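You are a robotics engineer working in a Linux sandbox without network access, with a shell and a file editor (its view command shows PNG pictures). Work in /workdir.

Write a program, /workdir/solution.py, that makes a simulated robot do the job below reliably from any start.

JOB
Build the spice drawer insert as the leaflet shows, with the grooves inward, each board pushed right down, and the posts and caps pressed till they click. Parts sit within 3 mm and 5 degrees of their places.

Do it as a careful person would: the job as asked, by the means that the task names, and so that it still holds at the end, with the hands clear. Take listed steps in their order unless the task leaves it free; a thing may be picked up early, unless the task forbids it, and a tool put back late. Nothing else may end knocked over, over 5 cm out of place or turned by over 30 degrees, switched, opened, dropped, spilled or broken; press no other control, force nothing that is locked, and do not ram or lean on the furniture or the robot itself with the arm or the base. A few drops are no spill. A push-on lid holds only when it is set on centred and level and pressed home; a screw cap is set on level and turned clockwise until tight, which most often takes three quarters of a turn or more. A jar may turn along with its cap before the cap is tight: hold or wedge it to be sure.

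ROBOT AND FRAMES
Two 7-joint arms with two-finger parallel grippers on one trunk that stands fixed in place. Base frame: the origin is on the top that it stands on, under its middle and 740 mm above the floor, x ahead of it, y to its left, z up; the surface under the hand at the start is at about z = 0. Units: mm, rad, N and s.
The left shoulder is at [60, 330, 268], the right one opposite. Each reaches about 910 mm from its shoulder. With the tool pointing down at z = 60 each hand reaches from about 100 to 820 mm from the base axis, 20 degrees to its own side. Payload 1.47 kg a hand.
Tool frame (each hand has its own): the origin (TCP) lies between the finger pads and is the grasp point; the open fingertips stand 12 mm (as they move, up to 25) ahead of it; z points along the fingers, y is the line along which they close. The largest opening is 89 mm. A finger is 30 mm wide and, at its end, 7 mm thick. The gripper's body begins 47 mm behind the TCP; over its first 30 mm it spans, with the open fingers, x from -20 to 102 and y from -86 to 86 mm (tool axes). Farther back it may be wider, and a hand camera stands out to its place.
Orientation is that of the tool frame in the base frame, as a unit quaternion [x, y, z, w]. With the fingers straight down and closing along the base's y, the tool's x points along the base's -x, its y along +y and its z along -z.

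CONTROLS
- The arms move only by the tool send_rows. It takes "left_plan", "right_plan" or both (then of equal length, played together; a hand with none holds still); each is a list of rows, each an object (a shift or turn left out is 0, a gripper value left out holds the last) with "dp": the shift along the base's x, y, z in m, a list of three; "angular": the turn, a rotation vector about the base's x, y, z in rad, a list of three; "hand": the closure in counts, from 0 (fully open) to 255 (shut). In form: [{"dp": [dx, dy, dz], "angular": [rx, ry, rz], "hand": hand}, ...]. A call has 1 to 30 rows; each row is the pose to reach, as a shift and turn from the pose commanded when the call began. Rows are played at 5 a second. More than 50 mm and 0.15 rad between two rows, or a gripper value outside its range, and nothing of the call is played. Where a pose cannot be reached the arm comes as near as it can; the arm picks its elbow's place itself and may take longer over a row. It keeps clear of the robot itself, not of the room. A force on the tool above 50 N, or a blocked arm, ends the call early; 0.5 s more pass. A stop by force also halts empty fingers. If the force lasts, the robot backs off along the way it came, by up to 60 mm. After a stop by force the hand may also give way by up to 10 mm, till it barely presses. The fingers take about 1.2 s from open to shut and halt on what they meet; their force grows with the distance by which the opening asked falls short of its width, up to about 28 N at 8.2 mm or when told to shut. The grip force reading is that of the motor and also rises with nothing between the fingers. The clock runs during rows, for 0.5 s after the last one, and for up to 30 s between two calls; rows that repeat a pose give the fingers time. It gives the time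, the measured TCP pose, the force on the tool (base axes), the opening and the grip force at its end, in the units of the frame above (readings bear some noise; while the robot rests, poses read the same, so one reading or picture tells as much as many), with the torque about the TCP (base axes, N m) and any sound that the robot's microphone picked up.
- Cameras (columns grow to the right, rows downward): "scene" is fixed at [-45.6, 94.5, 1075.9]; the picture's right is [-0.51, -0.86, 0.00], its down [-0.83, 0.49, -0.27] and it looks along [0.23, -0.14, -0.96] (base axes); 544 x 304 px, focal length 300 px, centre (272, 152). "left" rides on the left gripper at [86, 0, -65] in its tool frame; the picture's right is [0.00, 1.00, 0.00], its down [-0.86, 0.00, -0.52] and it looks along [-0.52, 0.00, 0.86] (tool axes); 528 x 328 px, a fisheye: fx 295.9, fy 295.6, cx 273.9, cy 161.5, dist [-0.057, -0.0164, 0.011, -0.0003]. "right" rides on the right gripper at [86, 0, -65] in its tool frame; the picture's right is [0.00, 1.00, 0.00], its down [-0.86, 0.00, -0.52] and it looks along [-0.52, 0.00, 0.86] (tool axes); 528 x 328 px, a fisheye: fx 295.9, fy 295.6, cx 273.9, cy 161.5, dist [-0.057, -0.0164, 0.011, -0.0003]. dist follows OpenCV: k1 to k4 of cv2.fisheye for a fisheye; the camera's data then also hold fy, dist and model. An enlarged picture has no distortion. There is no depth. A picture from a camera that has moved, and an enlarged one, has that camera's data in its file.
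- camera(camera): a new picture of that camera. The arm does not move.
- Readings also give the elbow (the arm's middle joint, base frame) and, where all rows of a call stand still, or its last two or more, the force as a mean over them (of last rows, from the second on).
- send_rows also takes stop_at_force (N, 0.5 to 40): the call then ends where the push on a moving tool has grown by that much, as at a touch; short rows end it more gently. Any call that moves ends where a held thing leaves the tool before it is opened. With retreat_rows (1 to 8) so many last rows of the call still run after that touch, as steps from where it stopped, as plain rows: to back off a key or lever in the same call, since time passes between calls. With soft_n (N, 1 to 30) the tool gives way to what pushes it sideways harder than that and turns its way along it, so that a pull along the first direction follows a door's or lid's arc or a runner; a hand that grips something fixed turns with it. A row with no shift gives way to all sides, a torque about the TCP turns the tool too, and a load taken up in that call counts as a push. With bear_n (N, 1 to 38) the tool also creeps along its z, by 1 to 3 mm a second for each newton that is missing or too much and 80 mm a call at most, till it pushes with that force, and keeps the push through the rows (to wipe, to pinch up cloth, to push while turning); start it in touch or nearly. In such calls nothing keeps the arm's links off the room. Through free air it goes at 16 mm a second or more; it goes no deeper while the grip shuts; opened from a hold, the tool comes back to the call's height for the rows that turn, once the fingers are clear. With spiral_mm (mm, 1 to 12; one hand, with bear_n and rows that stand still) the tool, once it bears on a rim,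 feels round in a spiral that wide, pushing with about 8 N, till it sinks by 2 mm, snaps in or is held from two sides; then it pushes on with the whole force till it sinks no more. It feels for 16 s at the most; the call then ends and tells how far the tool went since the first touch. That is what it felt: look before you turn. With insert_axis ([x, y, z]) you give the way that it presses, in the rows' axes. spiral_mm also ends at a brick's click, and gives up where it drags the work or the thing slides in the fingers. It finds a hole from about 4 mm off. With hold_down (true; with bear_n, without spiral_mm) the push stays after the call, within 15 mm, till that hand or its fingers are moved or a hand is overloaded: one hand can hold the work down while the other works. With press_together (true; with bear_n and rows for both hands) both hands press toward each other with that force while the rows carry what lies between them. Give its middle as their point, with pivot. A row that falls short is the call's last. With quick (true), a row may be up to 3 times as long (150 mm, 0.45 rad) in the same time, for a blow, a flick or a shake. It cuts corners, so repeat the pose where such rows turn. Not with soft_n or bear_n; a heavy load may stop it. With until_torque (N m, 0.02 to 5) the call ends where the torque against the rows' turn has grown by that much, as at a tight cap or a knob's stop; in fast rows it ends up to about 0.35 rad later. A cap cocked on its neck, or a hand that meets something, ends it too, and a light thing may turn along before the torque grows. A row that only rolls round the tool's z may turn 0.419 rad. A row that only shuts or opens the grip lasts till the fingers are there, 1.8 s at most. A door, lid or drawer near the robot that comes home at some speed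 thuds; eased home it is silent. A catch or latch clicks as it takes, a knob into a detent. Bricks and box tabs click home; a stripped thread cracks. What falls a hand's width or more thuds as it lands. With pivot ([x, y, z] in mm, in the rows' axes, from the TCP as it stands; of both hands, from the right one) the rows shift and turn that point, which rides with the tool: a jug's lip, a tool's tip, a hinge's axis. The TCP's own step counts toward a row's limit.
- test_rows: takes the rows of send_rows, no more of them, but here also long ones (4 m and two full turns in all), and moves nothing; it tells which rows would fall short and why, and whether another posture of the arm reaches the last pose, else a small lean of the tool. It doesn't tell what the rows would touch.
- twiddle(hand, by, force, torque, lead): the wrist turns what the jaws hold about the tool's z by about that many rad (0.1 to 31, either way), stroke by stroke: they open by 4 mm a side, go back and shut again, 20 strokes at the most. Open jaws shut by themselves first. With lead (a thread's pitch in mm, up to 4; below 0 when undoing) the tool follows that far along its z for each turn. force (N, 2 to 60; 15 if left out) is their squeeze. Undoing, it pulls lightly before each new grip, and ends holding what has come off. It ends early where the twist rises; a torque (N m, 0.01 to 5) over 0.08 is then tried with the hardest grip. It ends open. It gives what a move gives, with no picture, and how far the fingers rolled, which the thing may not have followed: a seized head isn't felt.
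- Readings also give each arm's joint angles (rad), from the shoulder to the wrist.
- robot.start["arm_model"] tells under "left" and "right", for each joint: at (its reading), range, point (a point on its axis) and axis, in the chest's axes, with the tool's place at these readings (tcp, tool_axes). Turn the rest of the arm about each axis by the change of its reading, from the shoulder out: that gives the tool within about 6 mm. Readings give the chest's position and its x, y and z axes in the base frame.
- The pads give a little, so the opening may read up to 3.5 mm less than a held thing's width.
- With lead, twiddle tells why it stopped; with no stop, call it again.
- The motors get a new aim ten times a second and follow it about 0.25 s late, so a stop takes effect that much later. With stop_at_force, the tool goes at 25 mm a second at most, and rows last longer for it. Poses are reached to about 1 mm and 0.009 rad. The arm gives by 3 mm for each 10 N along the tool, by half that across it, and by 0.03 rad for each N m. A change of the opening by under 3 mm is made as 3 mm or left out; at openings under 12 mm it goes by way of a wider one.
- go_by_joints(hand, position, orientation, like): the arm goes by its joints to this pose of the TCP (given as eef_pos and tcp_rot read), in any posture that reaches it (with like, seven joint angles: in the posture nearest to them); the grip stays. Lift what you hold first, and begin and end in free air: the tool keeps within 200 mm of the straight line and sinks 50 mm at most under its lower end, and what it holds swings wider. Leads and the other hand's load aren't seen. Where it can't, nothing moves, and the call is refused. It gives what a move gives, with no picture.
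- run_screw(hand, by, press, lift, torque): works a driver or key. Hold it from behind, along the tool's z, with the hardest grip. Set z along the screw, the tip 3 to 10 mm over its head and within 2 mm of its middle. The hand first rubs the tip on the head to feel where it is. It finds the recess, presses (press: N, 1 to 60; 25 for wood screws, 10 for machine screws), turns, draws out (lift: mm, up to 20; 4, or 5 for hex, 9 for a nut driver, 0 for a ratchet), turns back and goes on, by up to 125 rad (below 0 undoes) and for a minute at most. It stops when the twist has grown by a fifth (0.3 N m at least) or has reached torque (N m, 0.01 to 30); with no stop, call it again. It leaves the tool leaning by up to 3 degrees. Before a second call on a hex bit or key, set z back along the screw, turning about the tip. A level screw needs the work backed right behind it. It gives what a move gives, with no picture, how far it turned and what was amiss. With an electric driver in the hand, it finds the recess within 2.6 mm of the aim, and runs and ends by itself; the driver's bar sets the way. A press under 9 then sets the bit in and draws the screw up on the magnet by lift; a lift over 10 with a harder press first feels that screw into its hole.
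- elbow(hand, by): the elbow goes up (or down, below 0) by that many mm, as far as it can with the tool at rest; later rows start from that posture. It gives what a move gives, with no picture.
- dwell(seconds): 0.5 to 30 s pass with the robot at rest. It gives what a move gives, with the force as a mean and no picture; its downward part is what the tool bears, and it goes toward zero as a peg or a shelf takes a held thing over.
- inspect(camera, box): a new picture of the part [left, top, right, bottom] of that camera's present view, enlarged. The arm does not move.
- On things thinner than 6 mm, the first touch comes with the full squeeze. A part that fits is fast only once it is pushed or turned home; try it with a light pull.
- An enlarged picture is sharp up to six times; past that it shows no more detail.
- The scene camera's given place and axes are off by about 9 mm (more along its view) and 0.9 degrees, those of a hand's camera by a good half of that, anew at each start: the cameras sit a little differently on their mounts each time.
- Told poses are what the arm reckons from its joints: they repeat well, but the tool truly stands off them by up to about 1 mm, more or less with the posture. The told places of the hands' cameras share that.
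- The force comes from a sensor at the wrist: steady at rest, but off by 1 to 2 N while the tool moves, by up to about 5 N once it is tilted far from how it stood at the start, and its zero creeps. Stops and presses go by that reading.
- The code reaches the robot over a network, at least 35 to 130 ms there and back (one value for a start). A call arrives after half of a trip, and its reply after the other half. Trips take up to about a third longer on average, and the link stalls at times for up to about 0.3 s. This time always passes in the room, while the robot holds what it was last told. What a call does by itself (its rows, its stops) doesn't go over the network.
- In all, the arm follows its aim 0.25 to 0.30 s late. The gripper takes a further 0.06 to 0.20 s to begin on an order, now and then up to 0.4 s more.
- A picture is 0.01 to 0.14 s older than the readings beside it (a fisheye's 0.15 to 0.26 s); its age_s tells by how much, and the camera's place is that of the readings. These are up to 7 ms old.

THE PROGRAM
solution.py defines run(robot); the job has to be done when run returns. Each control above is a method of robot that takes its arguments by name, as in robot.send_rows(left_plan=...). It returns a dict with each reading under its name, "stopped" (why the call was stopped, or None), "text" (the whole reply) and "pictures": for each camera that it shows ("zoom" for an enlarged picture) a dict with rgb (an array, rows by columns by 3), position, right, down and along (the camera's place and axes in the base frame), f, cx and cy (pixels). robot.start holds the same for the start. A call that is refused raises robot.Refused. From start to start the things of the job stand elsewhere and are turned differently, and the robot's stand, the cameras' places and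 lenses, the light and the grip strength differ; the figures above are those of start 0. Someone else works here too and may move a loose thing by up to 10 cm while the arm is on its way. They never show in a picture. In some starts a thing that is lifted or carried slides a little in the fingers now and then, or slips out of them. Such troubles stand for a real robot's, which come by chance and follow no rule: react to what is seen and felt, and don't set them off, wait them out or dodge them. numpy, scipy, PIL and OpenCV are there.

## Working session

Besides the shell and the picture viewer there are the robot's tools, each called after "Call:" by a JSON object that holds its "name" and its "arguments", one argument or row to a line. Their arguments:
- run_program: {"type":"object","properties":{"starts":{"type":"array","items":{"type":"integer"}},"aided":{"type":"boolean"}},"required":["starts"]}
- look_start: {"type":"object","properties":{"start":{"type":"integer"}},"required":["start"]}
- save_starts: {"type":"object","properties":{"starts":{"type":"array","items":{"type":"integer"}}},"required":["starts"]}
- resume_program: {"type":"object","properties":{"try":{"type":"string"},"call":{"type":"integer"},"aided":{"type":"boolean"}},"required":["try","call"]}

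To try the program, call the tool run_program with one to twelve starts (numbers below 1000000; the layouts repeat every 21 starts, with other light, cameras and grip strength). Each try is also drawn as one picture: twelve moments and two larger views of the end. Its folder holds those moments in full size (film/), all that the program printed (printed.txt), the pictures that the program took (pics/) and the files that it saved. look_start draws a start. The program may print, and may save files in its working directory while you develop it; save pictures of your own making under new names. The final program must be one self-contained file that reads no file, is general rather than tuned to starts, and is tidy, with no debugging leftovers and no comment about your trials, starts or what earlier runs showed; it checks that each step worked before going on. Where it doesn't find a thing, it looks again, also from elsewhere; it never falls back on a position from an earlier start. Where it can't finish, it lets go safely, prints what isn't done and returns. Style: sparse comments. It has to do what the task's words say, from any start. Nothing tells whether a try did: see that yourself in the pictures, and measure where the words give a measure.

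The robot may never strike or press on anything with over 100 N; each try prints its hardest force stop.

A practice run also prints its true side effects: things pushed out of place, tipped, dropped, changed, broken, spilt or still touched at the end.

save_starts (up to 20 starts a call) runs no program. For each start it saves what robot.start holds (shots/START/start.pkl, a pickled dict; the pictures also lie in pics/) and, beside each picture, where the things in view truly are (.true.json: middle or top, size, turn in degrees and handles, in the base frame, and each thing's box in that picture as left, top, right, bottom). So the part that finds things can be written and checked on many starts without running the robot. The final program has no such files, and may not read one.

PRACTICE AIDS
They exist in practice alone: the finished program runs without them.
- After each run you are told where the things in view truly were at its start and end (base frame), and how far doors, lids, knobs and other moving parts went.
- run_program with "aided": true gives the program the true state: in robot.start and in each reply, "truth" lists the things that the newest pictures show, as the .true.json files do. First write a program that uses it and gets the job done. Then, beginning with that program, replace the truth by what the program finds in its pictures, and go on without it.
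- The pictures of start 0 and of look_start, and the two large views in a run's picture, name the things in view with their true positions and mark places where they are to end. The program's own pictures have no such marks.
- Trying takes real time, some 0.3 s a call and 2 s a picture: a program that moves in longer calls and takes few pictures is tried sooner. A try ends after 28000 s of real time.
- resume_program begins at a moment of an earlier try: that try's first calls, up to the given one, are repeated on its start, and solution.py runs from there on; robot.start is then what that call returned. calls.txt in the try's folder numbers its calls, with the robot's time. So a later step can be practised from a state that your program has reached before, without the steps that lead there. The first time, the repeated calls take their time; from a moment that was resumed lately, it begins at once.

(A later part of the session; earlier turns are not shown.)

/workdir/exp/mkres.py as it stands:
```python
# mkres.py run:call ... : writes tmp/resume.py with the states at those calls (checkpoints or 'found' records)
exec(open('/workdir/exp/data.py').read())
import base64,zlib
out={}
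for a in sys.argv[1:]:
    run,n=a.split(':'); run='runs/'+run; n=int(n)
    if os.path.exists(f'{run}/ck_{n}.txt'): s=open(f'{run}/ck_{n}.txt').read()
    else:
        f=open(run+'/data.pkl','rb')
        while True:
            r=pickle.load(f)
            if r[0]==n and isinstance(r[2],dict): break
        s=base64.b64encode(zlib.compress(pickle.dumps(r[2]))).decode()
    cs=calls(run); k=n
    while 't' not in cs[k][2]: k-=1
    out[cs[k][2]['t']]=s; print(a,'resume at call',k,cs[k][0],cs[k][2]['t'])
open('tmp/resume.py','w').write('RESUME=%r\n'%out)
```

```bash
cd /workdir && sed -n 520,980p src/f_job.py
```

```text
        """Takes the shut fingertips to a point on the thing, or up to a depth below it, with room for the shift.

        Gives the tool pose that has them at that point.
        """
        others, tips = self.relief(but=thing), []
        for (k, point), yaw, lean in itertools.product(enumerate(points), range(0, 360, 15), (0, 10, -10, 20, -20)):
            T = tips_at(point, yaw, lean)
            if arm.strain(T) < np.inf:
                P = arm.points(T, 0)
                tips.append((k / 2 + abs(lean) / 4 + others.crowding(P) + others.crowding(P + shift), moved(T, dz=8), T))
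        goal = self.hover(arm, tips, np.eye(4), 0, 35, 0).tag
        arm.shut()
        self.lower(arm, moved(goal, dz=-depth), 4)
        return goal

    def ways_out(self, thing, headings, lengths):
        """The shifts, by their headings from the thing's own, that nothing blocks; first those after which it is best taken.

        A lying post would roll if it went far to the side.
        """
        kind, relief, P, ways = thing.kind, self.relief(but=thing), skin(thing.boxes(), 6) + (0, 0, 2), []
        for heading, length in itertools.product(headings, lengths):
            shift = rot('z', yaw_of(thing.pose) + heading) @ (length, 0, 0)
            blocked = [(relief.depths(P + t * shift, 2) > 0).mean() for t in (0, 0.4, 0.7, 1)]
            rolls = kind is LYING and length * abs(np.sin(np.radians(heading))) > 31
            if max(blocked) < blocked[0] + 0.03 and not rolls and self.inland(thing.pose[:3, 3], shift):
                poses = [(0, moved(thing.pose, *shift) @ turn, thing) for turn in kind.turns[::3]]
                ease = min((choice.cost + grasp.cost for arm, grasp in itertools.product(self.arms, kind.grasps[::1 + len(kind.grasps) // 50])
                            for choice in self.holds(arm, relief, poses, grasp)), default=30)
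                room = min(self.room(thing.pose[:3, 3] + shift, relief), 150)
                ways.append((ease - room / 10 + length / 30 + 8 * self.tried['drag', heading], heading, shift))
        return [way[1:] for way in sorted(ways, key=lambda way: way[0])]

    def drag(self, thing):
        """Moves a part with the shut fingertips to where a hand can take it more easily; False if there is no such way.

        What lies flat is pulled along under them, and a board that stands or leans is pushed by its end.
        """
        kind, (middle, half) = thing.kind, thing.boxes()[0]
        pushed = not isinstance(kind, Small) and not (isinstance(kind, Fallen) and kind.flat and kind.square)
        ways = self.ways_out(thing, (0, 180), (65,)) if pushed else self.ways_out(thing, range(0, 360, 30), (25, 55, 85))
        arms = sorted(self.arms, key=lambda arm: abs(norm(middle[:3, 3] - arm.shoulder) - 480))
        for (heading, shift), arm in itertools.product(ways[:3] if self.tried['drag'] < 5 else [], arms):
            if pushed:
                points = apply(middle, [((half[0] + 22) * (1 if heading else -1), 0, z) for z in (0, -8, 8, -15, 15)])
            else:
                points = apply(thing.pose, summit(kind) + [(x * half[0], y, 0) for x in (0, 0.5, -0.5) for y in (0, 4, -4)])
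            try:
                self.touch(arm, thing, points, -2 if pushed else 10, shift * (1 + 0.1 * pushed))
            except Trouble:
                self.withdraw()
                continue
            log('drag', kind.name, thing.pose[:3, 3], pushed, heading, shift)
            self.tried.update(['drag', ('drag', heading)])
            start = arm.pose
            with contextlib.suppress(Short):
                if not pushed:
                    self.press(arm, 8, arm.pose[2, 3] - 5)
                arm.follow([moved(arm.aim, *(shift * (1 + 0.1 * pushed)))], 5, stop_at_force=12 if pushed else 22)
            log('dragged', arm.pose[:3, 3], arm.force)
            thing.pose = moved(thing.pose, *(shift * min(1, norm(gap(start, arm.pose)[0]) / norm(shift))))
            arm.follow([moved(arm.aim, *(-0.05 * shift * pushed + (0, 0, 5)))])
            arm.rise(55)
            return True
        return False

    @staticmethod
    def room(point, relief):
        """How far the point is from all that rises above a finger's reach, with low things counting as farther off."""
        P = grid(around(frame(point), 150), 6.0, point[2]).reshape(-1, 3)
        heights = relief.depths(P, 2)
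        return np.min(norm(P - point) * (1 + 60 / heights.clip(1)), where=heights > 3, initial=150)

    def hover(self, arm, targets, grip, opening, height, hand=None):
        """Takes the hand to a height above the target that suits best, and gives that choice."""
        relief = self.relief()
        self.park(self.arms[arm is self.left])
        for _ in range(2):
            choices = self.ranked(arm, relief, targets, grip, opening)
            for choice in choices[:12] + choices[12::len(choices) // 12 + 1]:
                if self.approach(arm, choice.tool, opening, arm.load, relief):
                    self.above(arm, choice.tool, height, hand, hand)
                    arm.clicked = False
                    return choice
            self.home(arm)
        raise Trouble(f'the {arm.name} hand cannot get to its place')

    def bring(self, arm, targets, height):
        arm.load.doubt = 1
        return self.hover(arm, targets, inv(arm.load.pose), arm.width + 9, height).tag

    def seats(self, kind, seat):
        return [(0, self.base @ seat @ turn, seat @ turn) for turn in kind.turns]

    def spots(self, kind, near_to, count, cork=True):
        """Free places for a part, each in twelve turns: on the cork or on the table, whichever is wished for first."""
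        relief, body = self.relief(), skin(posed(kind.rest, kind.body), 8)
        body = np.concatenate([body + (x, y, 2) for x, y in rect(18, 18)] + [body + (0, 0, 2)])
        inner = [self.base @ flat(x, y) for y in (0, 45, -45) for x in (0, 50, -50, 85, -85)]
        outer = sorted((flat(x, y) for x in range(180, 520, 40) for y in range(-660, 330, 40)), key=lambda T: norm(gap(T, near_to)[0]))
        poses = (T @ flat(0, 0, yaw) for T in (inner + outer if cork else outer + inner) for yaw in range(0, 360, 30))
        free = (T @ kind.rest for T in poses if relief.depth(apply(T, body * (1, 1, 0) + (0, 0, 2)), 2) < 0)
        return list(itertools.islice(free, count))

    def places(self, kind, near_to):
        """Targets for setting a part down as it is."""
        spots = self.spots(kind, near_to, 300, cork=isinstance(kind, Small))
        return [(k / 24, T, resting(kind, T)) for k, T in enumerate(spots)]

    def align(self, arm, seat, height):
        """Brings the load to a height above its seat, going by what the camera shows; gives the tool's final goal."""
        for _ in range(3):
            view, load = arm.look(), arm.load
            if not self.track(view.without(load)):
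                raise Lost('the base is not where it was')
            if load.kind in BOARDS:
                log('in hand', *gap(load.pose, load.kind.in_hand(view, load.pose)) * np.array([[1], [1000]]), data=(load.kind.name, load.pose))
                load.pose = load.kind.in_hand(view, load.pose)
            goal = self.base @ seat @ inv(load.pose)
            d, w = gap(arm.pose, moved(goal, dz=height))
            log('align', d, 1000 * w)
            if np.abs(d).max() > 3:
                arm.follow([at_height(goal, arm.aim[2, 3])], 15)
                if arm.follow([moved(goal, dz=height)], 5, stop_at_force=3):
                    raise Trouble(f'a {load.kind.name} met something above its seat')
                continue
            step = np.r_[d, w] * (np.abs(np.r_[d, w]) > (0.75, 0.75, 3, 0.007, 0.007, 0.0055))
            if not step.any():
                break
            arm.send([nudged(arm.aim, step)])
        return moved(arm.aim, dz=goal[2, 3] - arm.pose[2, 3])

    def lower(self, arm, goal, force, step=5):
        """Goes down toward the goal until something resists; gives the height that is left."""
        arm.follow([moved(goal, dz=-2)], step, stop_at_force=force)
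        log('lower', round(arm.pose[2, 3] - goal[2, 3], 1), arm.force, arm.torque, arm.clicked)
        return arm.pose[2, 3] - goal[2, 3]

    def rub(self, arm, middle, radius, start):
        """Rubs the load round a circle on what it rests on."""
        middle = at_height(middle, arm.pose[2, 3] - 3)
        arm.send([middle] + [moved(middle, *(rot('z', start + a) @ (radius, 0, 0))) for a in range(0, 361, 30)] + [middle])
        log('rub', radius, round(middle[2, 3] + 3 - arm.pose[2, 3], 1), arm.force)

    def sink(self, arm, kind, goal):
        """Lowers a post or a cap to its catch, rubbing it round in growing circles while it rests on the rim."""
        for k, (radius, start) in enumerate(RUBS):
            height = self.lower(arm, goal, 5)
            if height < kind.rim - 3.5 or arm.clicked:
                return True
            if height > kind.rim + 3:
                break
            goal = goal if k else at_height(arm.aim, goal[2, 3])
            self.rub(arm, goal, radius, start)
        return False

    def slide(self, arm, goal, axes):
        """Lowers a board in its grooves, too gently to wedge it. Where it comes to rest, it hops to the sides until it passes."""
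        height, k = self.lower(arm, goal, 5, 1.3), 0
        while height > 8 and k < len(HOPS):
            aside = moved(goal, *(axes[:, :2] @ HOPS[k]))
            lifted = at_height(aside, arm.pose[2, 3] + 5)
            arm.send([at_height(arm.aim, lifted[2, 3]), lifted, lifted])
            log('hop', HOPS[k])
            ledge, height, k = height, self.lower(arm, aside, 5, 1.3), k + 1
            if height < ledge - 5:
                goal, k = aside, 0
        return height <= 8

    def yielded(self, arm, dz, drift=np.zeros(2)):
        """Moves up or down a little, against a drift or a force to the side, so that what is pressed stays upright."""
        side = arm.force[:2] / 2.5 * (np.abs(arm.force[:2]) > 2) - drift * (np.abs(drift) > 1)
        arm.send([moved(arm.aim, *side.clip(-1.2, 1.2), dz)])

    def press(self, arm, force, lowest):
        """Presses down in steps up to the force, or only lightly once there has been a click."""
        start = arm.pose
        for _ in range(20):
            force = min(force, 15) if arm.clicked else force
            if arm.force[2] > force - 2 or arm.pose[2, 3] < lowest:
                break
            try:
                self.yielded(arm, -np.clip((force - arm.force[2]) / 8, 1.2, 2.2), gap(start, arm.pose)[0][:2])
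            except Trouble:
                if not arm.clicked:
                    raise
            log('press', round(arm.pose[2, 3], 1), arm.force, arm.clicked, gap(start, arm.pose)[0][:2])

    def release(self, arm, height=70):
        arm.load = None
        for _ in range(3):
            if arm.force[2] > 8:
                self.yielded(arm, (arm.force[2] - 3) / 5)
        arm.open_to(min(arm.width + 9.5, OPEN))
        arm.rise(height)

    def put_down(self, arm, targets=None):
        """Sets the load down on one of the targets, or as it is on a free place close by."""
        kind = arm.load.kind
        choice = self.hover(arm, targets or self.places(kind, arm.pose), inv(arm.load.pose), arm.width + 9, 45)
        if self.lower(arm, moved(choice.tool, dz=-18), 2.5) > 55:
            raise Trouble(f'a {kind.name} met something on its way down')
        if not isinstance(kind, Small):
            self.press(arm, 10, choice.tool[2, 3] - 20)
        if isinstance(kind, Fallen) and kind.inverted:
            self.release(arm, 12)
            arm.follow([moved(arm.aim, *(35 * arm.aim[:3, 1] + (0, 0, 12)))], 5, hand=40)
            raise Lost(f'a {kind.name} that was upside down has been laid flat')
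        self.loose.append(choice.tag)
        self.release(arm)

    def hand_over(self, giver):
        """Turns a board that is held by its edges upright in the air, where the other hand takes it by its faces."""
        taker, board, held = self.arms[giver is self.left], giver.load.kind.board, giver.load.pose @ giver.load.kind.straight
        point = np.array([390, -230 * giver.side, 220])
        out = np.degrees(np.arctan2(*(point - giver.shoulder)[1::-1]))
        self.go(giver, max((frame(point, wrist(out - roll, 0, roll)) for roll in (90, -90)), key=lambda T: (T @ held)[2, 2]))
        thing = astray(board, giver.pose @ held)
        grasps = [Grasp(abs(x) / 30, pinch((x, 0, board.height - 10), yaw, 0), board.width, 28, 1)
                  for x in np.arange(-70, 71, 10) for yaw in (0, 180) if norm(apply(thing.pose, (x, 0, 0))[:2] - point[:2]) > 58]
        try:
            giver.parked = True
            grasp = self.hover(taker, [(g.cost, thing.pose @ g.pose, g) for g in grasps], np.eye(4), 28, 110, 28).tag
        finally:
            giver.parked = False
        self.grasp(taker, thing, grasp, soft_n=4)
        giver.load = None
        giver.open_to(giver.width + 20)
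        giver.follow([giver.aim @ frame((0, 0, -100))], 14)
        return taker

    def recover(self, thing):
        """Takes up a board that lies astray and sets it down upright, or at least flat in the open."""
        kind = thing.kind
        arm = self.pick(kind, self.lifted(thing))
        if kind.flat and kind.square and arm.width > kind.board.height - 5 and self.tried['hand over'] < 3:
            self.tried['hand over'] += 1
            arm = self.hand_over(arm)
        self.put_down(arm)

    def stand_post(self):
        """Lifts a lying post and stands it on the base's cork, or lays it there if the hand cannot turn it up."""
        targets = [(k / 50, T @ LYING.upright, Thing(STANDING, T)) for k, T in enumerate(self.spots(STANDING, self.base, 36))]
        targets += [(20, T, Thing(LYING, T)) for T in self.spots(LYING, self.base, 12)]
        self.put_down(self.pick(LYING, targets), targets)

    def turn_cap(self, kind):
        """Lifts a cap that isn't the right way up and sets it down a quarter turn nearer to that."""
        cap = self.busy().pose if self.busy() else next(thing.pose for thing in self.loose if thing.kind is kind)
        targets = [(k / 24, T @ kind.tipped, Thing(RIGHTED[kind], T)) for k, T in enumerate(self.spots(RIGHTED[kind], cap, 120, False))]
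        self.put_down(self.pick(kind, targets), targets)

    def level(self, arm):
        """Rests a board on a flat place, which levels it in the fingers, and lets go if it has slid far in them."""
        kind = arm.load.kind
        choice = self.hover(arm, [(k / 12, T, None) for k, T in enumerate(self.spots(kind, arm.pose, 72))],
                            inv(arm.load.pose), arm.width + 9, 45)
        self.lower(arm, moved(choice.tool, dz=-6), 7)
        for _ in range(3):
            self.press(arm, 16, choice.tool[2, 3] - 12)
        if arm.force[2] < 9:
            raise Trouble('a board did not come to rest')
        held = arm.pose @ arm.load.pose
        T = flat(held[0, 3], held[1, 3], yaw_of(held), choice.part[2, 3])
        log('levelled', round(held[2, 3] - T[2, 3], 1))
        if abs(held[2, 3] - T[2, 3]) > 6:
            self.loose.append(Thing(kind, T, doubt=-5))
            return self.release(arm)
        arm.load = Thing(kind, inv(arm.pose) @ T)
        arm.rise(20)

    @contextlib.contextmanager
    def fitting(self, arm, thing):
        """Lists the thing as fitted once it has left the fingers; one that slips out may well have dropped into its seat."""
        try:
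            yield
        finally:
            if not arm.load:
                self.fitted.append(thing)

    def fit_board(self, kind, seat):
        if self.busy() and self.busy().load.doubt:
            self.level(self.busy())
        arm = self.pick(kind, self.seats(kind, seat))
        thing = Thing(kind, self.bring(arm, self.seats(kind, seat), 95), doubt=1)
        goal = self.align(arm, thing.pose, 70)
        self.tried['entry'] += 1
        goal = Entry(arm, goal).run(1.2 * (self.tried['entry'] % 2 == 0))
        with self.fitting(arm, thing):
            if not self.slide(arm, goal, (self.base @ thing.pose)[:3, :3]):
                raise Trouble(f'a {kind.name} stuck on its way down')
            self.press(arm, 14, goal[2, 3] - 4)
            thing.doubt = abs(arm.pose[2, 3] - goal[2, 3]) > 1.2 or arm.force[2] < 8
            self.release(arm)

    def fit_small(self, kind, seat):
        """Presses a post into its socket, or a cap onto its post."""
        arm = self.busy()
        if arm and arm.load.doubt:
            self.put_down(arm)
        for _ in range(4):
            if kind is STANDING and not any(thing and thing.kind is kind for thing in self.loose + [arm.load for arm in self.arms]):
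                self.stand_post()
        arm = self.pick(kind, self.seats(kind, seat))
        thing = Thing(kind, self.bring(arm, self.seats(kind, seat), kind.rim + 45), doubt=3)
        with self.fitting(arm, thing):
            goal = self.align(arm, thing.pose, kind.rim + 4)
            if not self.sink(arm, kind, goal):
                raise Trouble(f'a {kind.name} did not go in')
            self.press(arm, 40, goal[2, 3] - kind.give)
            if not arm.clicked and arm.force[2] < 5:
                raise Lost(f'a {kind.name} found no seat')
            self.release(arm)
            thing.doubt *= not arm.clicked

    def press_home(self, thing):
        """Presses a part that may not be home with the shut fingertips, which also feel whether it is there at all."""
        arm, kind, board = self.right, thing.kind, thing.kind in BOARDS
        goal = self.touch(arm, thing, apply(self.base @ thing.pose, [summit(kind)]), 0)
        seated = arm.pose[2, 3] < goal[2, 3] + 6 or not board and self.sink(arm, kind, goal)
        touched = arm.aim
        if seated:
            self.press(arm, 22 if board else 47, goal[2, 3] - 4)
        height, force = arm.pose[2, 3] - goal[2, 3], arm.force[2]
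        log('home', kind.name, round(height, 1), force, arm.clicked)
        arm.follow([touched], 4)
        arm.rise(60)
        if not arm.clicked and (not seated or force < 10):
            self.tried['miss'] += 1
            if self.tried['miss'] % 2 == 0:
                self.fitted.remove(thing)
            raise Lost(f'a {kind.name} was not felt on its seat')
        if not arm.clicked and (height > 2.5 or force < (18 if board else 42)):
            raise Trouble(f'a {kind.name} is not home')
        thing.doubt = 0 if arm.clicked else thing.doubt - 1

    def pushes(self, arm, wanted):
        """Fingertip poses beside the base, each with a shift through its middle that takes its corners away from the column."""
        relief, found = Relief(self.ground, [b for thing in self.loose for b in thing.boxes()]), []
        rim = skin([box((-150, -110, 6), (150, 110, 6))], 5)
        rim = rim[~within(np.eye(4), rim, 149, 109)]

        def room(T):
            return min(norm(apply(T, np.c_[SOCKETS, np.zeros(4)])[:, :2] - arm.shoulder[:2]).min(), 150)

        def clear(T):
            return (relief.depth(apply(T, rim), 6) < 0 and relief.depth(apply(T, rim * (1, 1, 2)), 12) < 0
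                    and all(relief.depth(apply(blend(self.base, T, t), rim), 2) < 0 for t in (0.5, 0.75)))

        log('room', round(room(self.base)))
        sides = ((0, 150), (90, 110), (180, 150), (270, 110)) if room(self.base) < wanted else ()
        for (side, half), slant, length in itertools.product(sides, (0, 12, -12, 24, -24), range(14, 45, 6)):
            edge, out = self.base @ flat(0, 0, side, 3 - BASE_TOP), rot('z', slant)[:, 0]
            shift = -length * edge[:3, :3] @ out
            gain = room(moved(self.base, *shift)) - room(self.base) - length / 10
            for yaw, lean in itertools.product((90, -90), (0, 10, -10, 20, -20)) if gain > 8 and clear(moved(self.base, *shift)) else ():
                T = edge @ tips_at(out * (half + 17) / out[0], yaw, lean)
                cost = abs(lean) / 10 + abs(slant) / 12 - gain / 3 + relief.crowding(arm.points(T, 0) + shift)
                found.append((cost, T, shift * (1 + 5 / length)))
        return [(c.cost, c.tool, c.tag) for c in self.ranked(arm, self.relief(), found, np.eye(4), 0)]

    def make_room(self, arm):
        """Pushes the base a little with the shut fingertips where a corner lies too close to the arm's column."""
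        for wanted in (125, 118, 110):
            self.settled, pushes = self.base, self.pushes(arm, wanted)
            if not pushes:
                break
            _, T, _, shift = self.hover(arm, pushes, np.eye(4), 0, 30, 0)
            arm.shut()
            if self.lower(arm, moved(T, dz=2), 4) < 2:
                arm.follow([moved(arm.aim, *shift)], 5, stop_at_force=15)
                log('pushed', shift, gap(T, arm.pose)[0], arm.force)
                self.base = moved(self.base, *(gap(T, arm.pose)[0][:2] * (1 - 5 / norm(shift))))
            arm.follow([moved(arm.aim, *(-4 * shift / norm(shift)))])
            arm.rise(40)
            self.find_base(self.overlook(arm, 0))
        self.settled = self.base

    def withdraw(self):
        """Lifts the hands out of whatever they were doing, the empty one first."""
        for arm in sorted(self.arms, key=lambda arm: arm.load is not None):
            if not arm.parked:
                if not arm.load:
                    arm.open_to(min(arm.width + 10, OPEN))
                arm.rise(np.clip((170 if arm.load else 330) - arm.aim[2, 3], 5, 90))

    def persist(self, action):
        """Does the action, and after a setback looks round as need be and does it again."""
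        lost, searches = False, 0
        for k, turn in enumerate(TURNS):
            try:
                if k:
                    self.withdraw()
                if lost or k % 3 == 0 < k and self.ready:
                    self.take_stock(turn)
                if k % 4 == 0 < k and self.busy():
                    self.put_down(self.busy())
                return action(turn)
            except Trouble as why:
                print('setback:', why)
                log('SETBACK', why)
                trouble, lost = why, isinstance(why, Lost) and self.ready
                searches += isinstance(why, Stuck)
                if searches > 4:
                    break
                if not isinstance(why, Stuck):
                    places = [arm.pose[:2, 3] for arm in self.arms if not arm.parked]
                    self.trail = places + [p for p in self.trail[:3] if all(norm(p - q) > 50 for q in places)]
        raise trouble

    def step(self):
        if self.fitted and self.fitted[-1].doubt:
            return self.press_home(self.fitted[-1])
        for thing in [self.busy().load] if self.busy() else self.loose[:]:
            if isinstance(thing.kind, Fallen):
                with contextlib.suppress(Stuck):
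                    return self.recover(thing)
            if thing.kind in RIGHTED:
                return self.turn_cap(thing.kind)
        if not self.busy() and not near(self.base, self.settled, 15, 5):
            self.make_room(self.right)
        kind, seat = STEPS[len(self.fitted)]
        (self.fit_board if kind in BOARDS else self.fit_small)(kind, seat)
        self.tried.clear()

    def undone(self):
        return STEPS[sum(not thing.doubt for thing in self.fitted):]

    def build(self):
        if not self.ready:
            self.wake()
            self.persist(self.get_to_know)
        self.ready = True
        for _ in range(4 * len(STEPS)):
            if self.undone():
                self.persist(lambda _: self.step())

    def finish(self):
        """Sets down what is still held, takes the hands away and says what is left to do."""
        for action in (self.withdraw, lambda: self.busy() and self.put_down(self.busy()),
                       lambda: self.park(self.left), lambda: self.park(self.right)):
            with contextlib.suppress(Trouble):
                action()
        left = collections.Counter(kind.name for kind, _ in self.undone())
        print('not fitted: ' + ', '.join(f'{n} x {name}' for name, n in left.items()) if left else 'the insert is built')


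def run(robot):
    job = Job(robot)
    try:
        job.build()
    except Trouble as why:
        print('gave up:', why)
        log('TROUBLE', why)
    job.finish()
```

```bash
cd /workdir && cat src/d_arm.py src/e_room.py; cat rs.sh mk.sh lg.sh; cat exp/devwrap.py
```

```text
# ---------------------------------------------------------------- arms

class Arm:
    """One arm: keeps track of the commanded pose and turns paths into rows."""

    def __init__(self, robot, name):
        self.robot, self.name = robot, name
        self.side = 1 if name == 'left' else -1
        self.shoulder = np.add(robot.start['chest position'], robot.start['arm_model'][name]['point'][0])
        self.camera = Camera()
        self.offset, self.looks = np.zeros(6), 0
        self.load, self.parked, self.clicked = None, False, False
        self.read(robot.start)
        self.aim = self.pose

    def read(self, reply):
        key = self.name + '_'
        self.reading = frame(reply[key + 'eef_pos'], Rotation.from_quat(reply[key + 'tcp_rot']).as_matrix())
        self.pose = nudged(self.reading, self.offset)
        self.force = np.array(reply[key + 'ft_force'], float)
        self.torque = np.array(reply[key + 'wrist_torque'], float)
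        self.width = float(reply[key + 'grip_width'])
        self.joints = np.array(reply[key + 'joint angles'], float)
        self.elbow = np.array(reply[key + 'elbow'], float)
        snap, pop = (reply['text'].partition('heard')[2].rfind(sound) for sound in ('snap', 'pop'))
        self.clicked = self.clicked if snap == pop else snap > pop
        self.resting = False

    def rows(self, poses, hand=None):
        rows = []
        for T in poses:
            d, w = gap(self.aim, T)
            rows.append({'dp': (d / 1000).tolist(), 'angular': w.tolist()})
            if hand is not None:
                rows[-1]['hand'] = round(float(np.clip((88.7 - hand) / 0.3495, 0, 255)))
        return {self.name + '_plan': rows}

    def send(self, poses, hand=None, **options):
        """Plays one call; returns whether it ended at a touch that was asked for."""
        try:
            reply = self.robot.send_rows(**self.rows(poses, hand), **options)
        except self.robot.Refused as why:
            raise Trouble(f'a move was refused: {why}') from None
        self.read(reply)
        stop = reply['stopped'] or ''
        short = 'out of reach' in reply['text']
        self.aim = self.pose if stop or short or 'soft_n' in options else poses[-1]
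        if self.load and ('left the tool' in stop or self.width < self.load.kind.width / 3):
            name, self.load = self.load.kind.name, None
            raise Lost(f'a {name} slipped out of the fingers')
        if 'left the tool' in stop:
            return self.follow(poses[-1:], 14, hand=hand)
        if short:
            raise Short(f'the {self.name} arm fell short')
        if stop and 'as much as was asked' not in stop:
            raise Trouble(stop)
        return bool(stop)

    def follow(self, path, step=36.0, turn=0.14, hand=None, **options):
        """Moves along straight lines through the poses; True where a touch ended it."""
        poses = fill([self.aim] + list(path), step, turn) or [self.aim]
        for chunk in np.array_split(np.arange(len(poses)), -(-len(poses) // 22)):
            if self.send([poses[k] for k in chunk], hand, **options):
                return True
        d, w = gap(self.aim, self.pose)
        if norm(self.force) < 3:
            self.aim = blend(self.aim, self.pose, 1.0 if norm(d) > 2.5 or norm(w) > 0.02 else 0.25)
        return False

    def reaches(self, path, hand=None):
        """True if the arm can follow the path, False if it cannot take its last pose at all, else None."""
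        try:
            text = self.robot.test_rows(**self.rows(path, hand))['text']
        except self.robot.Refused:
            return None
        return True if 'every row is in reach' in text else False if 'no clear posture' in text else None

    def points(self, T, opening):
        """Points on the hand and on the ring where the forearm may end: on the shoulder's side, unless the tool leans far."""
        inward = np.cross(np.cross((0, 0, 1), apply(T, (0, 0, -247)) - self.shoulder), T[:3, 2]) @ T[:3, :3]
        ring = RING[(RING[:, :2] @ inward[:2] > -10 * norm(inward)) | (RING @ T[2, :3] < 247 * -T[2, 2] - 75)]
        return apply(T, np.r_[hand_points(round(opening)), ring])

    def rise(self, height):
        with contextlib.suppress(Short):
            self.follow([moved(self.aim, dz=height)], 14)

    def open_to(self, width):
        self.send([self.aim], hand=width)

    def shut(self, **options):
        self.send([self.aim] * (8 if options else 1), hand=-1, **options)

    def jump(self, T, like):
        """Goes by the joints to a pose in free air, in the posture nearest to the given one."""
        try:
            reply = self.robot.go_by_joints(hand=self.name, position=T[:3, 3].tolist(), like=list(like),
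                                            orientation=Rotation.from_matrix(T[:3, :3]).as_quat().tolist())
        except self.robot.Refused:
            return False
        self.read(reply)
        self.aim = self.pose
        return not reply['stopped']

    def rest(self):
        if not self.resting:
            self.read(self.robot.dwell(seconds=0.5))
            self.resting = True

    def look(self):
        """A picture at rest; it also ties the arm's readings to the frame in which the cameras are told."""
        self.rest()
        view = View(self.robot.camera(camera=self.name)['pictures'][self.name], self.camera, self.width)
        self.looks += 1
        change = (np.concatenate(gap(self.reading, view.tool)) - self.offset) / min(self.looks, 6)
        self.offset = self.offset + change
        self.pose, self.aim = view.tool, nudged(self.aim, change)
        return view

    def zoom(self, view, P, margin=8):
        """An enlarged picture of the part of the view that holds the points, or None."""
        uv = view.px(P)
        uv = uv[view.inside(uv, -margin)]
        if not len(uv):
            return None
        half = min(max(np.ptp(uv, axis=0).max() / 2 + margin, 36), 160)
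        mid = np.clip((uv.min(0) + uv.max(0)) / 2, half, view.size - 1 - half)
        reply = self.robot.inspect(camera=self.name, box=[int(v) for v in (*(mid - half), *(mid + half))])
        return View(reply['pictures']['zoom'], self.camera, self.width)

    def bearing(self, T):
        """How far the wrist is turned from where the camera faces the shoulder, which is the end of its range."""
        x, y = T[:2, 3] - self.shoulder[:2]
        return (wrist_angles(T)[0] - np.degrees(np.arctan2(y, x))) % 360

    def swing(self, A, B, delay=0.0):
        """Poses from A to B that keep off the arm's column and turn the wrist the way that its range allows.

        The delay is the share of the way, at each end, on which the tool doesn't turn.
        """
        angles, turn = wrist_angles(A), wrist_angles(B) - wrist_angles(A)
        (x0, y0), (x1, y1) = A[:2, 3] - self.shoulder[:2], B[:2, 3] - self.shoulder[:2]
        turn[0] = self.bearing(B) - self.bearing(A) + wrap(np.degrees(np.arctan2(y1, x1) - np.arctan2(y0, x0)))
        n = int(max(np.abs(turn).max() / 7 / (1 - 2 * delay), norm(B[:3, 3] - A[:3, 3]) / 30)) + 1
        poses = []
        for t in np.arange(1, n) / n:
            s = np.clip((t - delay) / (1 - 2 * delay), 0, 1)
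            T = frame(blend(A, B, t)[:3, 3], wrist(*(angles + s * turn)))
            poses.append(self.outward(T, min(250, self.radius(A) + 10 * n * t, self.radius(B) + 10 * n * (1 - t))))
        return [A] + poses + [B]

    def radius(self, T):
        """How far the nearer of fingertips and wrist is from the column."""
        return norm(apply(T, ((0, 0, TIP), (0, 0, -247)))[:, :2] - self.shoulder[:2]).min()

    def outward(self, T, radius):
        out = apply(T, (0, 0, -100))[:2] - self.shoulder[:2]
        return moved(T, *(out / norm(out) * max(0, radius - self.radius(T))))

    def strain(self, T):
        """A cost for how awkward the pose is; infinite where it is plainly out of reach."""
        out = apply(T, (0, 0, -247)) - self.shoulder
        twisted = abs(self.bearing(T) - 180)
        if norm(out) > 725 or norm(out[:2]) < 130 or twisted > 168:
            return np.inf
        folded = max(0, 260 - norm(out[:2])) / 40 + max(0, 235 - norm(out)) / 8
        return 0.5 * (twisted / 90) ** 3 + max(0, norm(out) - 620) / 25 + folded

    def wound(self):
        return bool((np.abs(self.joints[:5:2]) > (2.4, 1.75, 1.75)).any())

    def lift_elbow(self):
        if self.elbow[2] < 400:
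            self.read(self.robot.elbow(hand=self.name, by=300))


# ---------------------------------------------------------------- room to move

ROOM = (-320, 960, -1000, 800)
POLE, WALL, TALL = (-15, 0), -790.0, 900.0
NECK = [box((-55, -40, 0), (25, 40, 85)), box((-60, -35, 85), (74, 35, 115)), box((-160, -25, 100), (0, 25, 900))]
MARGINS = (2, 6, 12)


def floor_map(views, kind, P):
    """The highest value that any of the views shows at each point, and which points show at all."""
    values = np.array([np.where(view.shows(P, 3), view.sample(view[kind], view.px(P)), -1) for view in views]).max(0)
    return np.maximum(values, 0).astype(np.float32), values >= 0


def spot_leaflet(views, base):
    """The frame in the middle of the foot of the leaflet's stand, with x pointing behind it, or None."""
    T = None
    for res, yaws in ((6.0, np.arange(-60, 61, 4)), (3.0, np.arange(-3, 3.5, 0.75))):
        P = grid((0, 800, -800, 440) if T is None else around(T, 260), res, 2.0)
        table, seen = floor_map(views, 'table', P)
        seen &= ~within(base, P, 156, 116) & (np.abs(P[..., 0] - 300) < 350)
        cores = [rect(res, 70, res, y) for y in (-140, 0, 140)] + [rect(25, 200, 25)]
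        rims = [rect(1.5 * res, 210, -1.5 * res)] + [rect(20, res, 20, s * (210 + res)) for s in (1, -1)]
        found = match(1 - table, seen, P, cores, rims, yaws + (0 if T is None else yaw_of(T)), 50)
        if not found:
            return T
        T = found[0][1]
    return T


def ground_heights(arms, views=(), base=None):
    """Heights of the wall, the robot's feet and, as far as the views show them, the table's edge, the racks and the leaflet."""
    P = grid(ROOM, 2.0, 0.0)
    heights = np.zeros(P.shape[:2], np.float32)
    if views:
        Q = grid(TABLE, 4.0, 5.0) + (1, 1, 0)
        table, seen = floor_map(views, 'table', Q)
        racks = (table < 0.5) & (floor_map(views, 'wood', Q)[0] > 0.5) & ~within(base, Q, 156, 116)
        racks = cv2.morphologyEx(racks.repeat(2, 0).repeat(2, 1).astype(np.uint8), cv2.MORPH_OPEN, np.ones((3, 3)))
        heights[(TABLE[2] - ROOM[2]) // 2:, (TABLE[0] - ROOM[0]) // 2:][:racks.shape[0], :racks.shape[1]] = 20 * racks
        beyond = (table.sum(0) < 0.3 * seen.sum(0)) & (Q[0, :, 0] < 0)
        heights[P[..., 0] < Q[0, beyond, 0].max(initial=TABLE[0])] = -1
        leaflet = spot_leaflet(views, base)
        if leaflet is not None:
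            under = within(leaflet @ frame((97, 0, 0)), P, 99, 214)
            heights[under] = np.clip(12 + 1.75 * apply(inv(leaflet), P[under])[:, 0], 10, 268)
    for arm in arms:
        heights[norm(P[..., :2] - arm.shoulder[:2]) < 63] = 180
    heights[norm(P[..., :2] - POLE) < 52] = 90
    heights[(norm(P[..., :2] - POLE) < 24) | (P[..., 1] < WALL)] = TALL
    return heights


class Relief:
    """The heights of all that stands on the table, widened by each of the margins."""

    def __init__(self, ground, boxes):
        tops, level = np.zeros_like(ground), [np.abs(T[2, :3]).max() > 0.999 for T, _ in boxes]
        for P in sorted((skin([b], 1000) for b in itertools.compress(boxes, level)), key=lambda P: P[:, 2].max()):
            hull = cv2.convexHull(np.round(8 * (P[:, :2] - ROOM[::2])).astype(np.int32))
            cv2.fillConvexPoly(tops, hull, P[:, 2].max(), shift=4)
        for P in (skin([b], 1.4) for b, is_level in zip(boxes, level) if not is_level):
            np.maximum.at(tops, self.cells(P, tops), P[:, 2])
        heights = np.maximum(ground, tops)
        self.maps = {m: cv2.dilate(heights, cv2.getStructuringElement(cv2.MORPH_ELLIPSE, (m + 1, m + 1))) for m in MARGINS}

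    @staticmethod
    def cells(P, heights):
        return tuple(np.clip(np.round((P[:, 1::-1] - ROOM[2::-2]) / 2).astype(int), 0, np.array(heights.shape) - 1).T)

    def depths(self, P, margin):
        """How far each point would have to rise to be clear."""
        return self.maps[margin][self.cells(P, self.maps[margin])] - P[:, 2]

    def depth(self, P, margin):
        return float(self.depths(P, margin).max())

    def crowding(self, P):
        """A cost for how tight the place of the points is; infinite where they don't fit."""
        return next((cost for margin, cost in zip(MARGINS[::-1], (0, 0.5, 3)) if self.depth(P, margin) < -0.5), np.inf)

    def over(self, poses, points):
        """The poses, raised so that the points of each pass over all that lies between, or None."""
        depths = np.array([[self.depth(P, margin) for margin in (12, 2)] for P in points])
        depths[:2] *= depths[:2] < (np.inf, 300)
        z = [T[2, 3] for T in poses] + np.maximum(np.where(depths[:, 0] < 300, *depths.T) + 15, 0)
        z = np.maximum(z, np.maximum(np.r_[z[1:], 0], np.r_[0, z[:-1]]) - 10)
        z = np.minimum(np.maximum.accumulate(z), np.maximum.accumulate(z[::-1])[::-1])
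        return [at_height(T, height) for T, height in zip(poses, z)] + poses[-1:] if z.max() < 480 else None


#!/bin/bash
# rs.sh extra.py|- run:call ... : build a solution that resumes at those checkpoints
cd /workdir; x=$1; shift; [ $x = - ] && x=; python exp/mkres.py $@ && ./mk.sh $x tmp/resume.py
#!/bin/bash
cd /workdir; cat src/[a-z]*.py $@ exp/devwrap.py > solution.py; python -m py_compile solution.py; wc -l solution.py
#!/bin/bash
# lg.sh run [grep -v pattern]   (run may be a glob)
for d in /workdir/runs/$1/; do echo "== $(basename $d)"; grep -E '^[0-9]+ [0-9]+s' $d/log.txt | grep -vE "${2:-XXXX}" | grep -v 'as far as the arm can: row 1$' | sed -E 's/array//g; s/ +/ /g' | cut -c1-200; done


# ---- dev wrapper
import pickle as _pk, time as _tm
np.set_printoptions(precision=2, suppress=True, linewidth=220, legacy='1.25')
class _Rec:
    def __init__(s, robot):
        s._r=robot; s.start=robot.start; s.Refused=robot.Refused; s._f=open('calls.pkl','wb'); s._n=0; s._t=0
        s._log=open('log.txt','w'); s._d=open('data.pkl','wb'); s._truth=None
        _pk.dump(('start',{},s._pack(robot.start)),s._f)
    def _pack(s,r):
        r=dict(r); r['pictures']={k:dict(p,rgb=cv2.imencode('.png',p['rgb'])[1]) for k,p in (r.get('pictures') or {}).items()}
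        return r
    def __getattr__(s,name):
        fn=getattr(s._r,name)
        def call(**kw):
            s._n+=1
            try: r=fn(**kw)
            except s.Refused as e:
                _pk.dump((name,kw,str(e)),s._f); s._f.flush(); log('refused',name,e); raise
            s._t=r.get('t',s._t); s._truth=r.get('truth') or s._truth
            if r.get('stopped') and 'as much as was asked' not in r['stopped']: log('STOP',r['stopped'])
            for l in r['text'].split('\n'):
                if name!='test_rows' and ('heard' in l or 'leant' in l or 'out of reach' in l): log('   ',l)
            _pk.dump((name,kw,s._pack(r)),s._f); s._f.flush()
            return r
        return call
def log(*a,data=None):
    print(REC._n,'%.0fs'%REC._t,*a,file=REC._log,flush=True)
    if data is not None: _pk.dump((REC._n,a[0],data,{k:(c.mount.copy(),c.table) for k,c in _CAMS.items()}),REC._d); REC._d.flush()
_CAMS={}
_init=Arm.__init__
def _arm_init(self,robot,name): _init(self,robot,name); _CAMS[name]=self.camera
Arm.__init__=_arm_init
_run=run
def run(robot):
    global REC
    REC=_Rec(robot); t=_tm.time(); c=_tm.process_time()
    try: _run(REC)
    finally: log('real %.0f s, cpu %.0f s'%(_tm.time()-t,_tm.process_time()-c))
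import base64 as _b64, zlib as _zl
_KINDS=[STANDING,LYING,CAP,*BOARDS,UPTURNED,ON_EDGE]
def _things(l): return [(-1-BOARDS.index(t.kind.board),t.pose@t.kind.body[0][0]@inv(t.kind.board.body[0][0])) if isinstance(t.kind,Fallen) else (_KINDS.index(t.kind),t.pose) for t in l]
def _thing(k,T): return astray(BOARDS[-1-k],T) if k<0 else Thing(_KINDS[k],T)
def _state(job):
    return dict(n=REC._n,settled=job.settled,base=job.base,ground=job.ground,loose=_things(job.loose),fitted=_things(job.fitted),doubt=job.fitted[-1].doubt if job.fitted else 0,trail=job.trail,
        arms=[dict(camera=dict(a.camera.__dict__),**{k:getattr(a,k) for k in ('offset','looks','aim','parked','pose','shoulder')}) for a in job.arms])
_step=Job.step
def _ck(self,*a):
    if not any(x.load for x in self.arms) and len(self.fitted)<len(STEPS):
        open('ck_%d.txt'%REC._n,'wb').write(_b64.b64encode(_zl.compress(_pk.dumps(_state(self)))))
    if len(self.fitted)<len(STEPS): log('STEP',len(self.fitted),STEPS[len(self.fitted)][0].name)
    return _step(self,*a)
Job.step=_ck
if 'RESUME' in globals():
    def _prep(self):
        s=_pk.loads(_zl.decompress(_b64.b64decode(RESUME[min(RESUME,key=lambda t:abs(t-REC.start.get('t',0)))]))); REC._n=s['n']
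        self.base,self.ground=s['base'],s['ground']; self.settled=s.get('settled',s['base'])
        self.loose=[_thing(k,T) for k,T in s['loose']]; self.fitted=[Thing(_KINDS[k],T) for k,T in s['fitted']]
        if self.fitted: self.fitted[-1].doubt=s.get('doubt',3*(s['n']==1025))
        self.trail=s.get('trail',[])
        for a,d in zip(self.arms,s['arms']): a.camera.__dict__.update(d.pop('camera')); a.__dict__.update(d)
        _pk.dump(('skip',s['n'],None),REC._f)
    _build=Job.build
    def _b(self): _prep(self); self.ready=True; _build(self)
    Job.build=_b
    _init2=Arm.__init__
    def _arm_init2(self,robot,name):
        robot.start.setdefault('arm_model',{k:{'point':[[0,0,0]]} for k in ('left','right')}); robot.start.setdefault('chest position',[0,0,0])
        _init2(self,robot,name)
    Arm.__init__=_arm_init2
_look=Arm.look
def _look2(arm):
    v=_look(arm); tr=REC._truth
    if arm.load and tr:
        T=v.tool@arm.load.pose; k=arm.load.kind; c=apply(T@k.body[0][0],(0,0,0))
        t=min(tr,key=lambda t:norm(np.array(t['centre'])-c)); d=np.array(t['centre'])-c
        if norm(d)<40: log('held',k.name,np.round(d@v.tool[:3,:3]).astype(int),'yaw',round(wrap(t['yaw']-yaw_of(T),90)),'tilt',t['tilt'])
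    return v
Arm.look=_look2
```

```bash
cd /workdir && ./rs.sh exp/x_entry.py 065_start73:753 062_start79:604 && tail -c 3000 solution.py | head -5 | cut -c1-200; ls runs | tail -12
```

```text
065_start73:753 resume at call 753 send_rows 857.9
062_start79:604 resume at call 604 send_rows 714.7
2328 solution.py
_n,'%.0fs'%REC._t,*a,file=REC._log,flush=True)
    if data is not None: _pk.dump((REC._n,a[0],data,{k:(c.mount.copy(),c.table) for k,c in _CAMS.items()}),REC._d); REC._d.flush()
_CAMS={}
_init=Arm.__init__
def _arm_init(self,robot,name): _init(self,robot,name); _CAMS[name]=self.camera
065_start66
065_start67
065_start68
065_start69
065_start72
065_start73
065_start74
065_start75
066_start73
067_start79
068_start73
069_start79
```

Call:
{"name": "resume_program", "arguments": {
  "try": "065_start73",
  "call": 798
}}

```text
start 73: the program ran to its end; ended at 1469 s after 459 calls; force stops 0; side effects: sp cross1 is still touched; picture: runs/070_start73/film.png
truly, at the start (base frame, mm): insert base middle [282.0, -166.0, 6.0], turned -93.0 degrees; long side middle [310.0, 55.0, 28.0], turned 0.0 degrees; short side middle [275.0, -380.0, 28.0], turned 0.0 degrees; long divider middle [310.0, 125.0, 25.0], turned 0.0 degrees; long side middle [310.0, 20.0, 28.0], turned 0.0 degrees; short side middle [275.0, -415.0, 28.0], turned -180.0 degrees; long divider middle [310.0, 90.0, 25.0], turned 0.0 degrees; short divider middle [275.0, -450.0, 25.0], turned 0.0 degrees; short divider middle [275.0, -485.0, 25.0], turned 0.0 degrees; short divider middle [275.0, -520.0, 25.0], turned 0.0 degrees; corner post middle [124.0, 203.0, 11.0], turned -170.0 degrees; post cap middle [66.0, -607.0, 8.0], turned 87.0 degrees; corner post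 middle [260.0, 190.0, 39.0], turned -90.0 degrees; post cap middle [266.0, -575.0, 8.0], turned 89.0 degrees; corner post middle [321.0, 245.0, 11.0], turned 180.0 degrees; post cap middle [425.0, -461.0, 8.0], turned -80.0 degrees
truly, at the end (base frame, mm): insert base middle [308.0, -173.0, 6.0], turned -93.0 degrees; long side middle [403.0, -177.0, 40.0], turned -93.0 degrees; short side middle [313.0, -37.0, 40.0], turned -3.0 degrees; long divider middle [339.0, -174.0, 37.0], turned 87.0 degrees; long side middle [213.0, -168.0, 40.0], turned 87.0 degrees; short side middle [301.0, -308.0, 40.0], turned 177.0 degrees; long divider middle [275.0, -171.0, 37.0], turned 87.0 degrees; short divider middle [275.0, -450.0, 25.0], turned 0.0 degrees; short divider middle [307.0, -172.0, 111.0], turned -3.0 degrees; short divider middle [275.0, -520.0, 25.0], turned 0.0 degrees; corner post middle [396.0, -312.0, 39.0], turned -93.0 degrees; post cap middle [66.0, -607.0, 8.0], turned 87.0 degrees; corner post middle [219.0, -33.0, 39.0], turned -2.0 degrees; post cap middle [266.0, -575.0, 8.0], turned 89.0 degrees; corner post middle [206.0, -303.0, 39.0], turned -3.0 degrees; post cap middle [425.0, -461.0, 8.0], turned -80.0 degrees
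```

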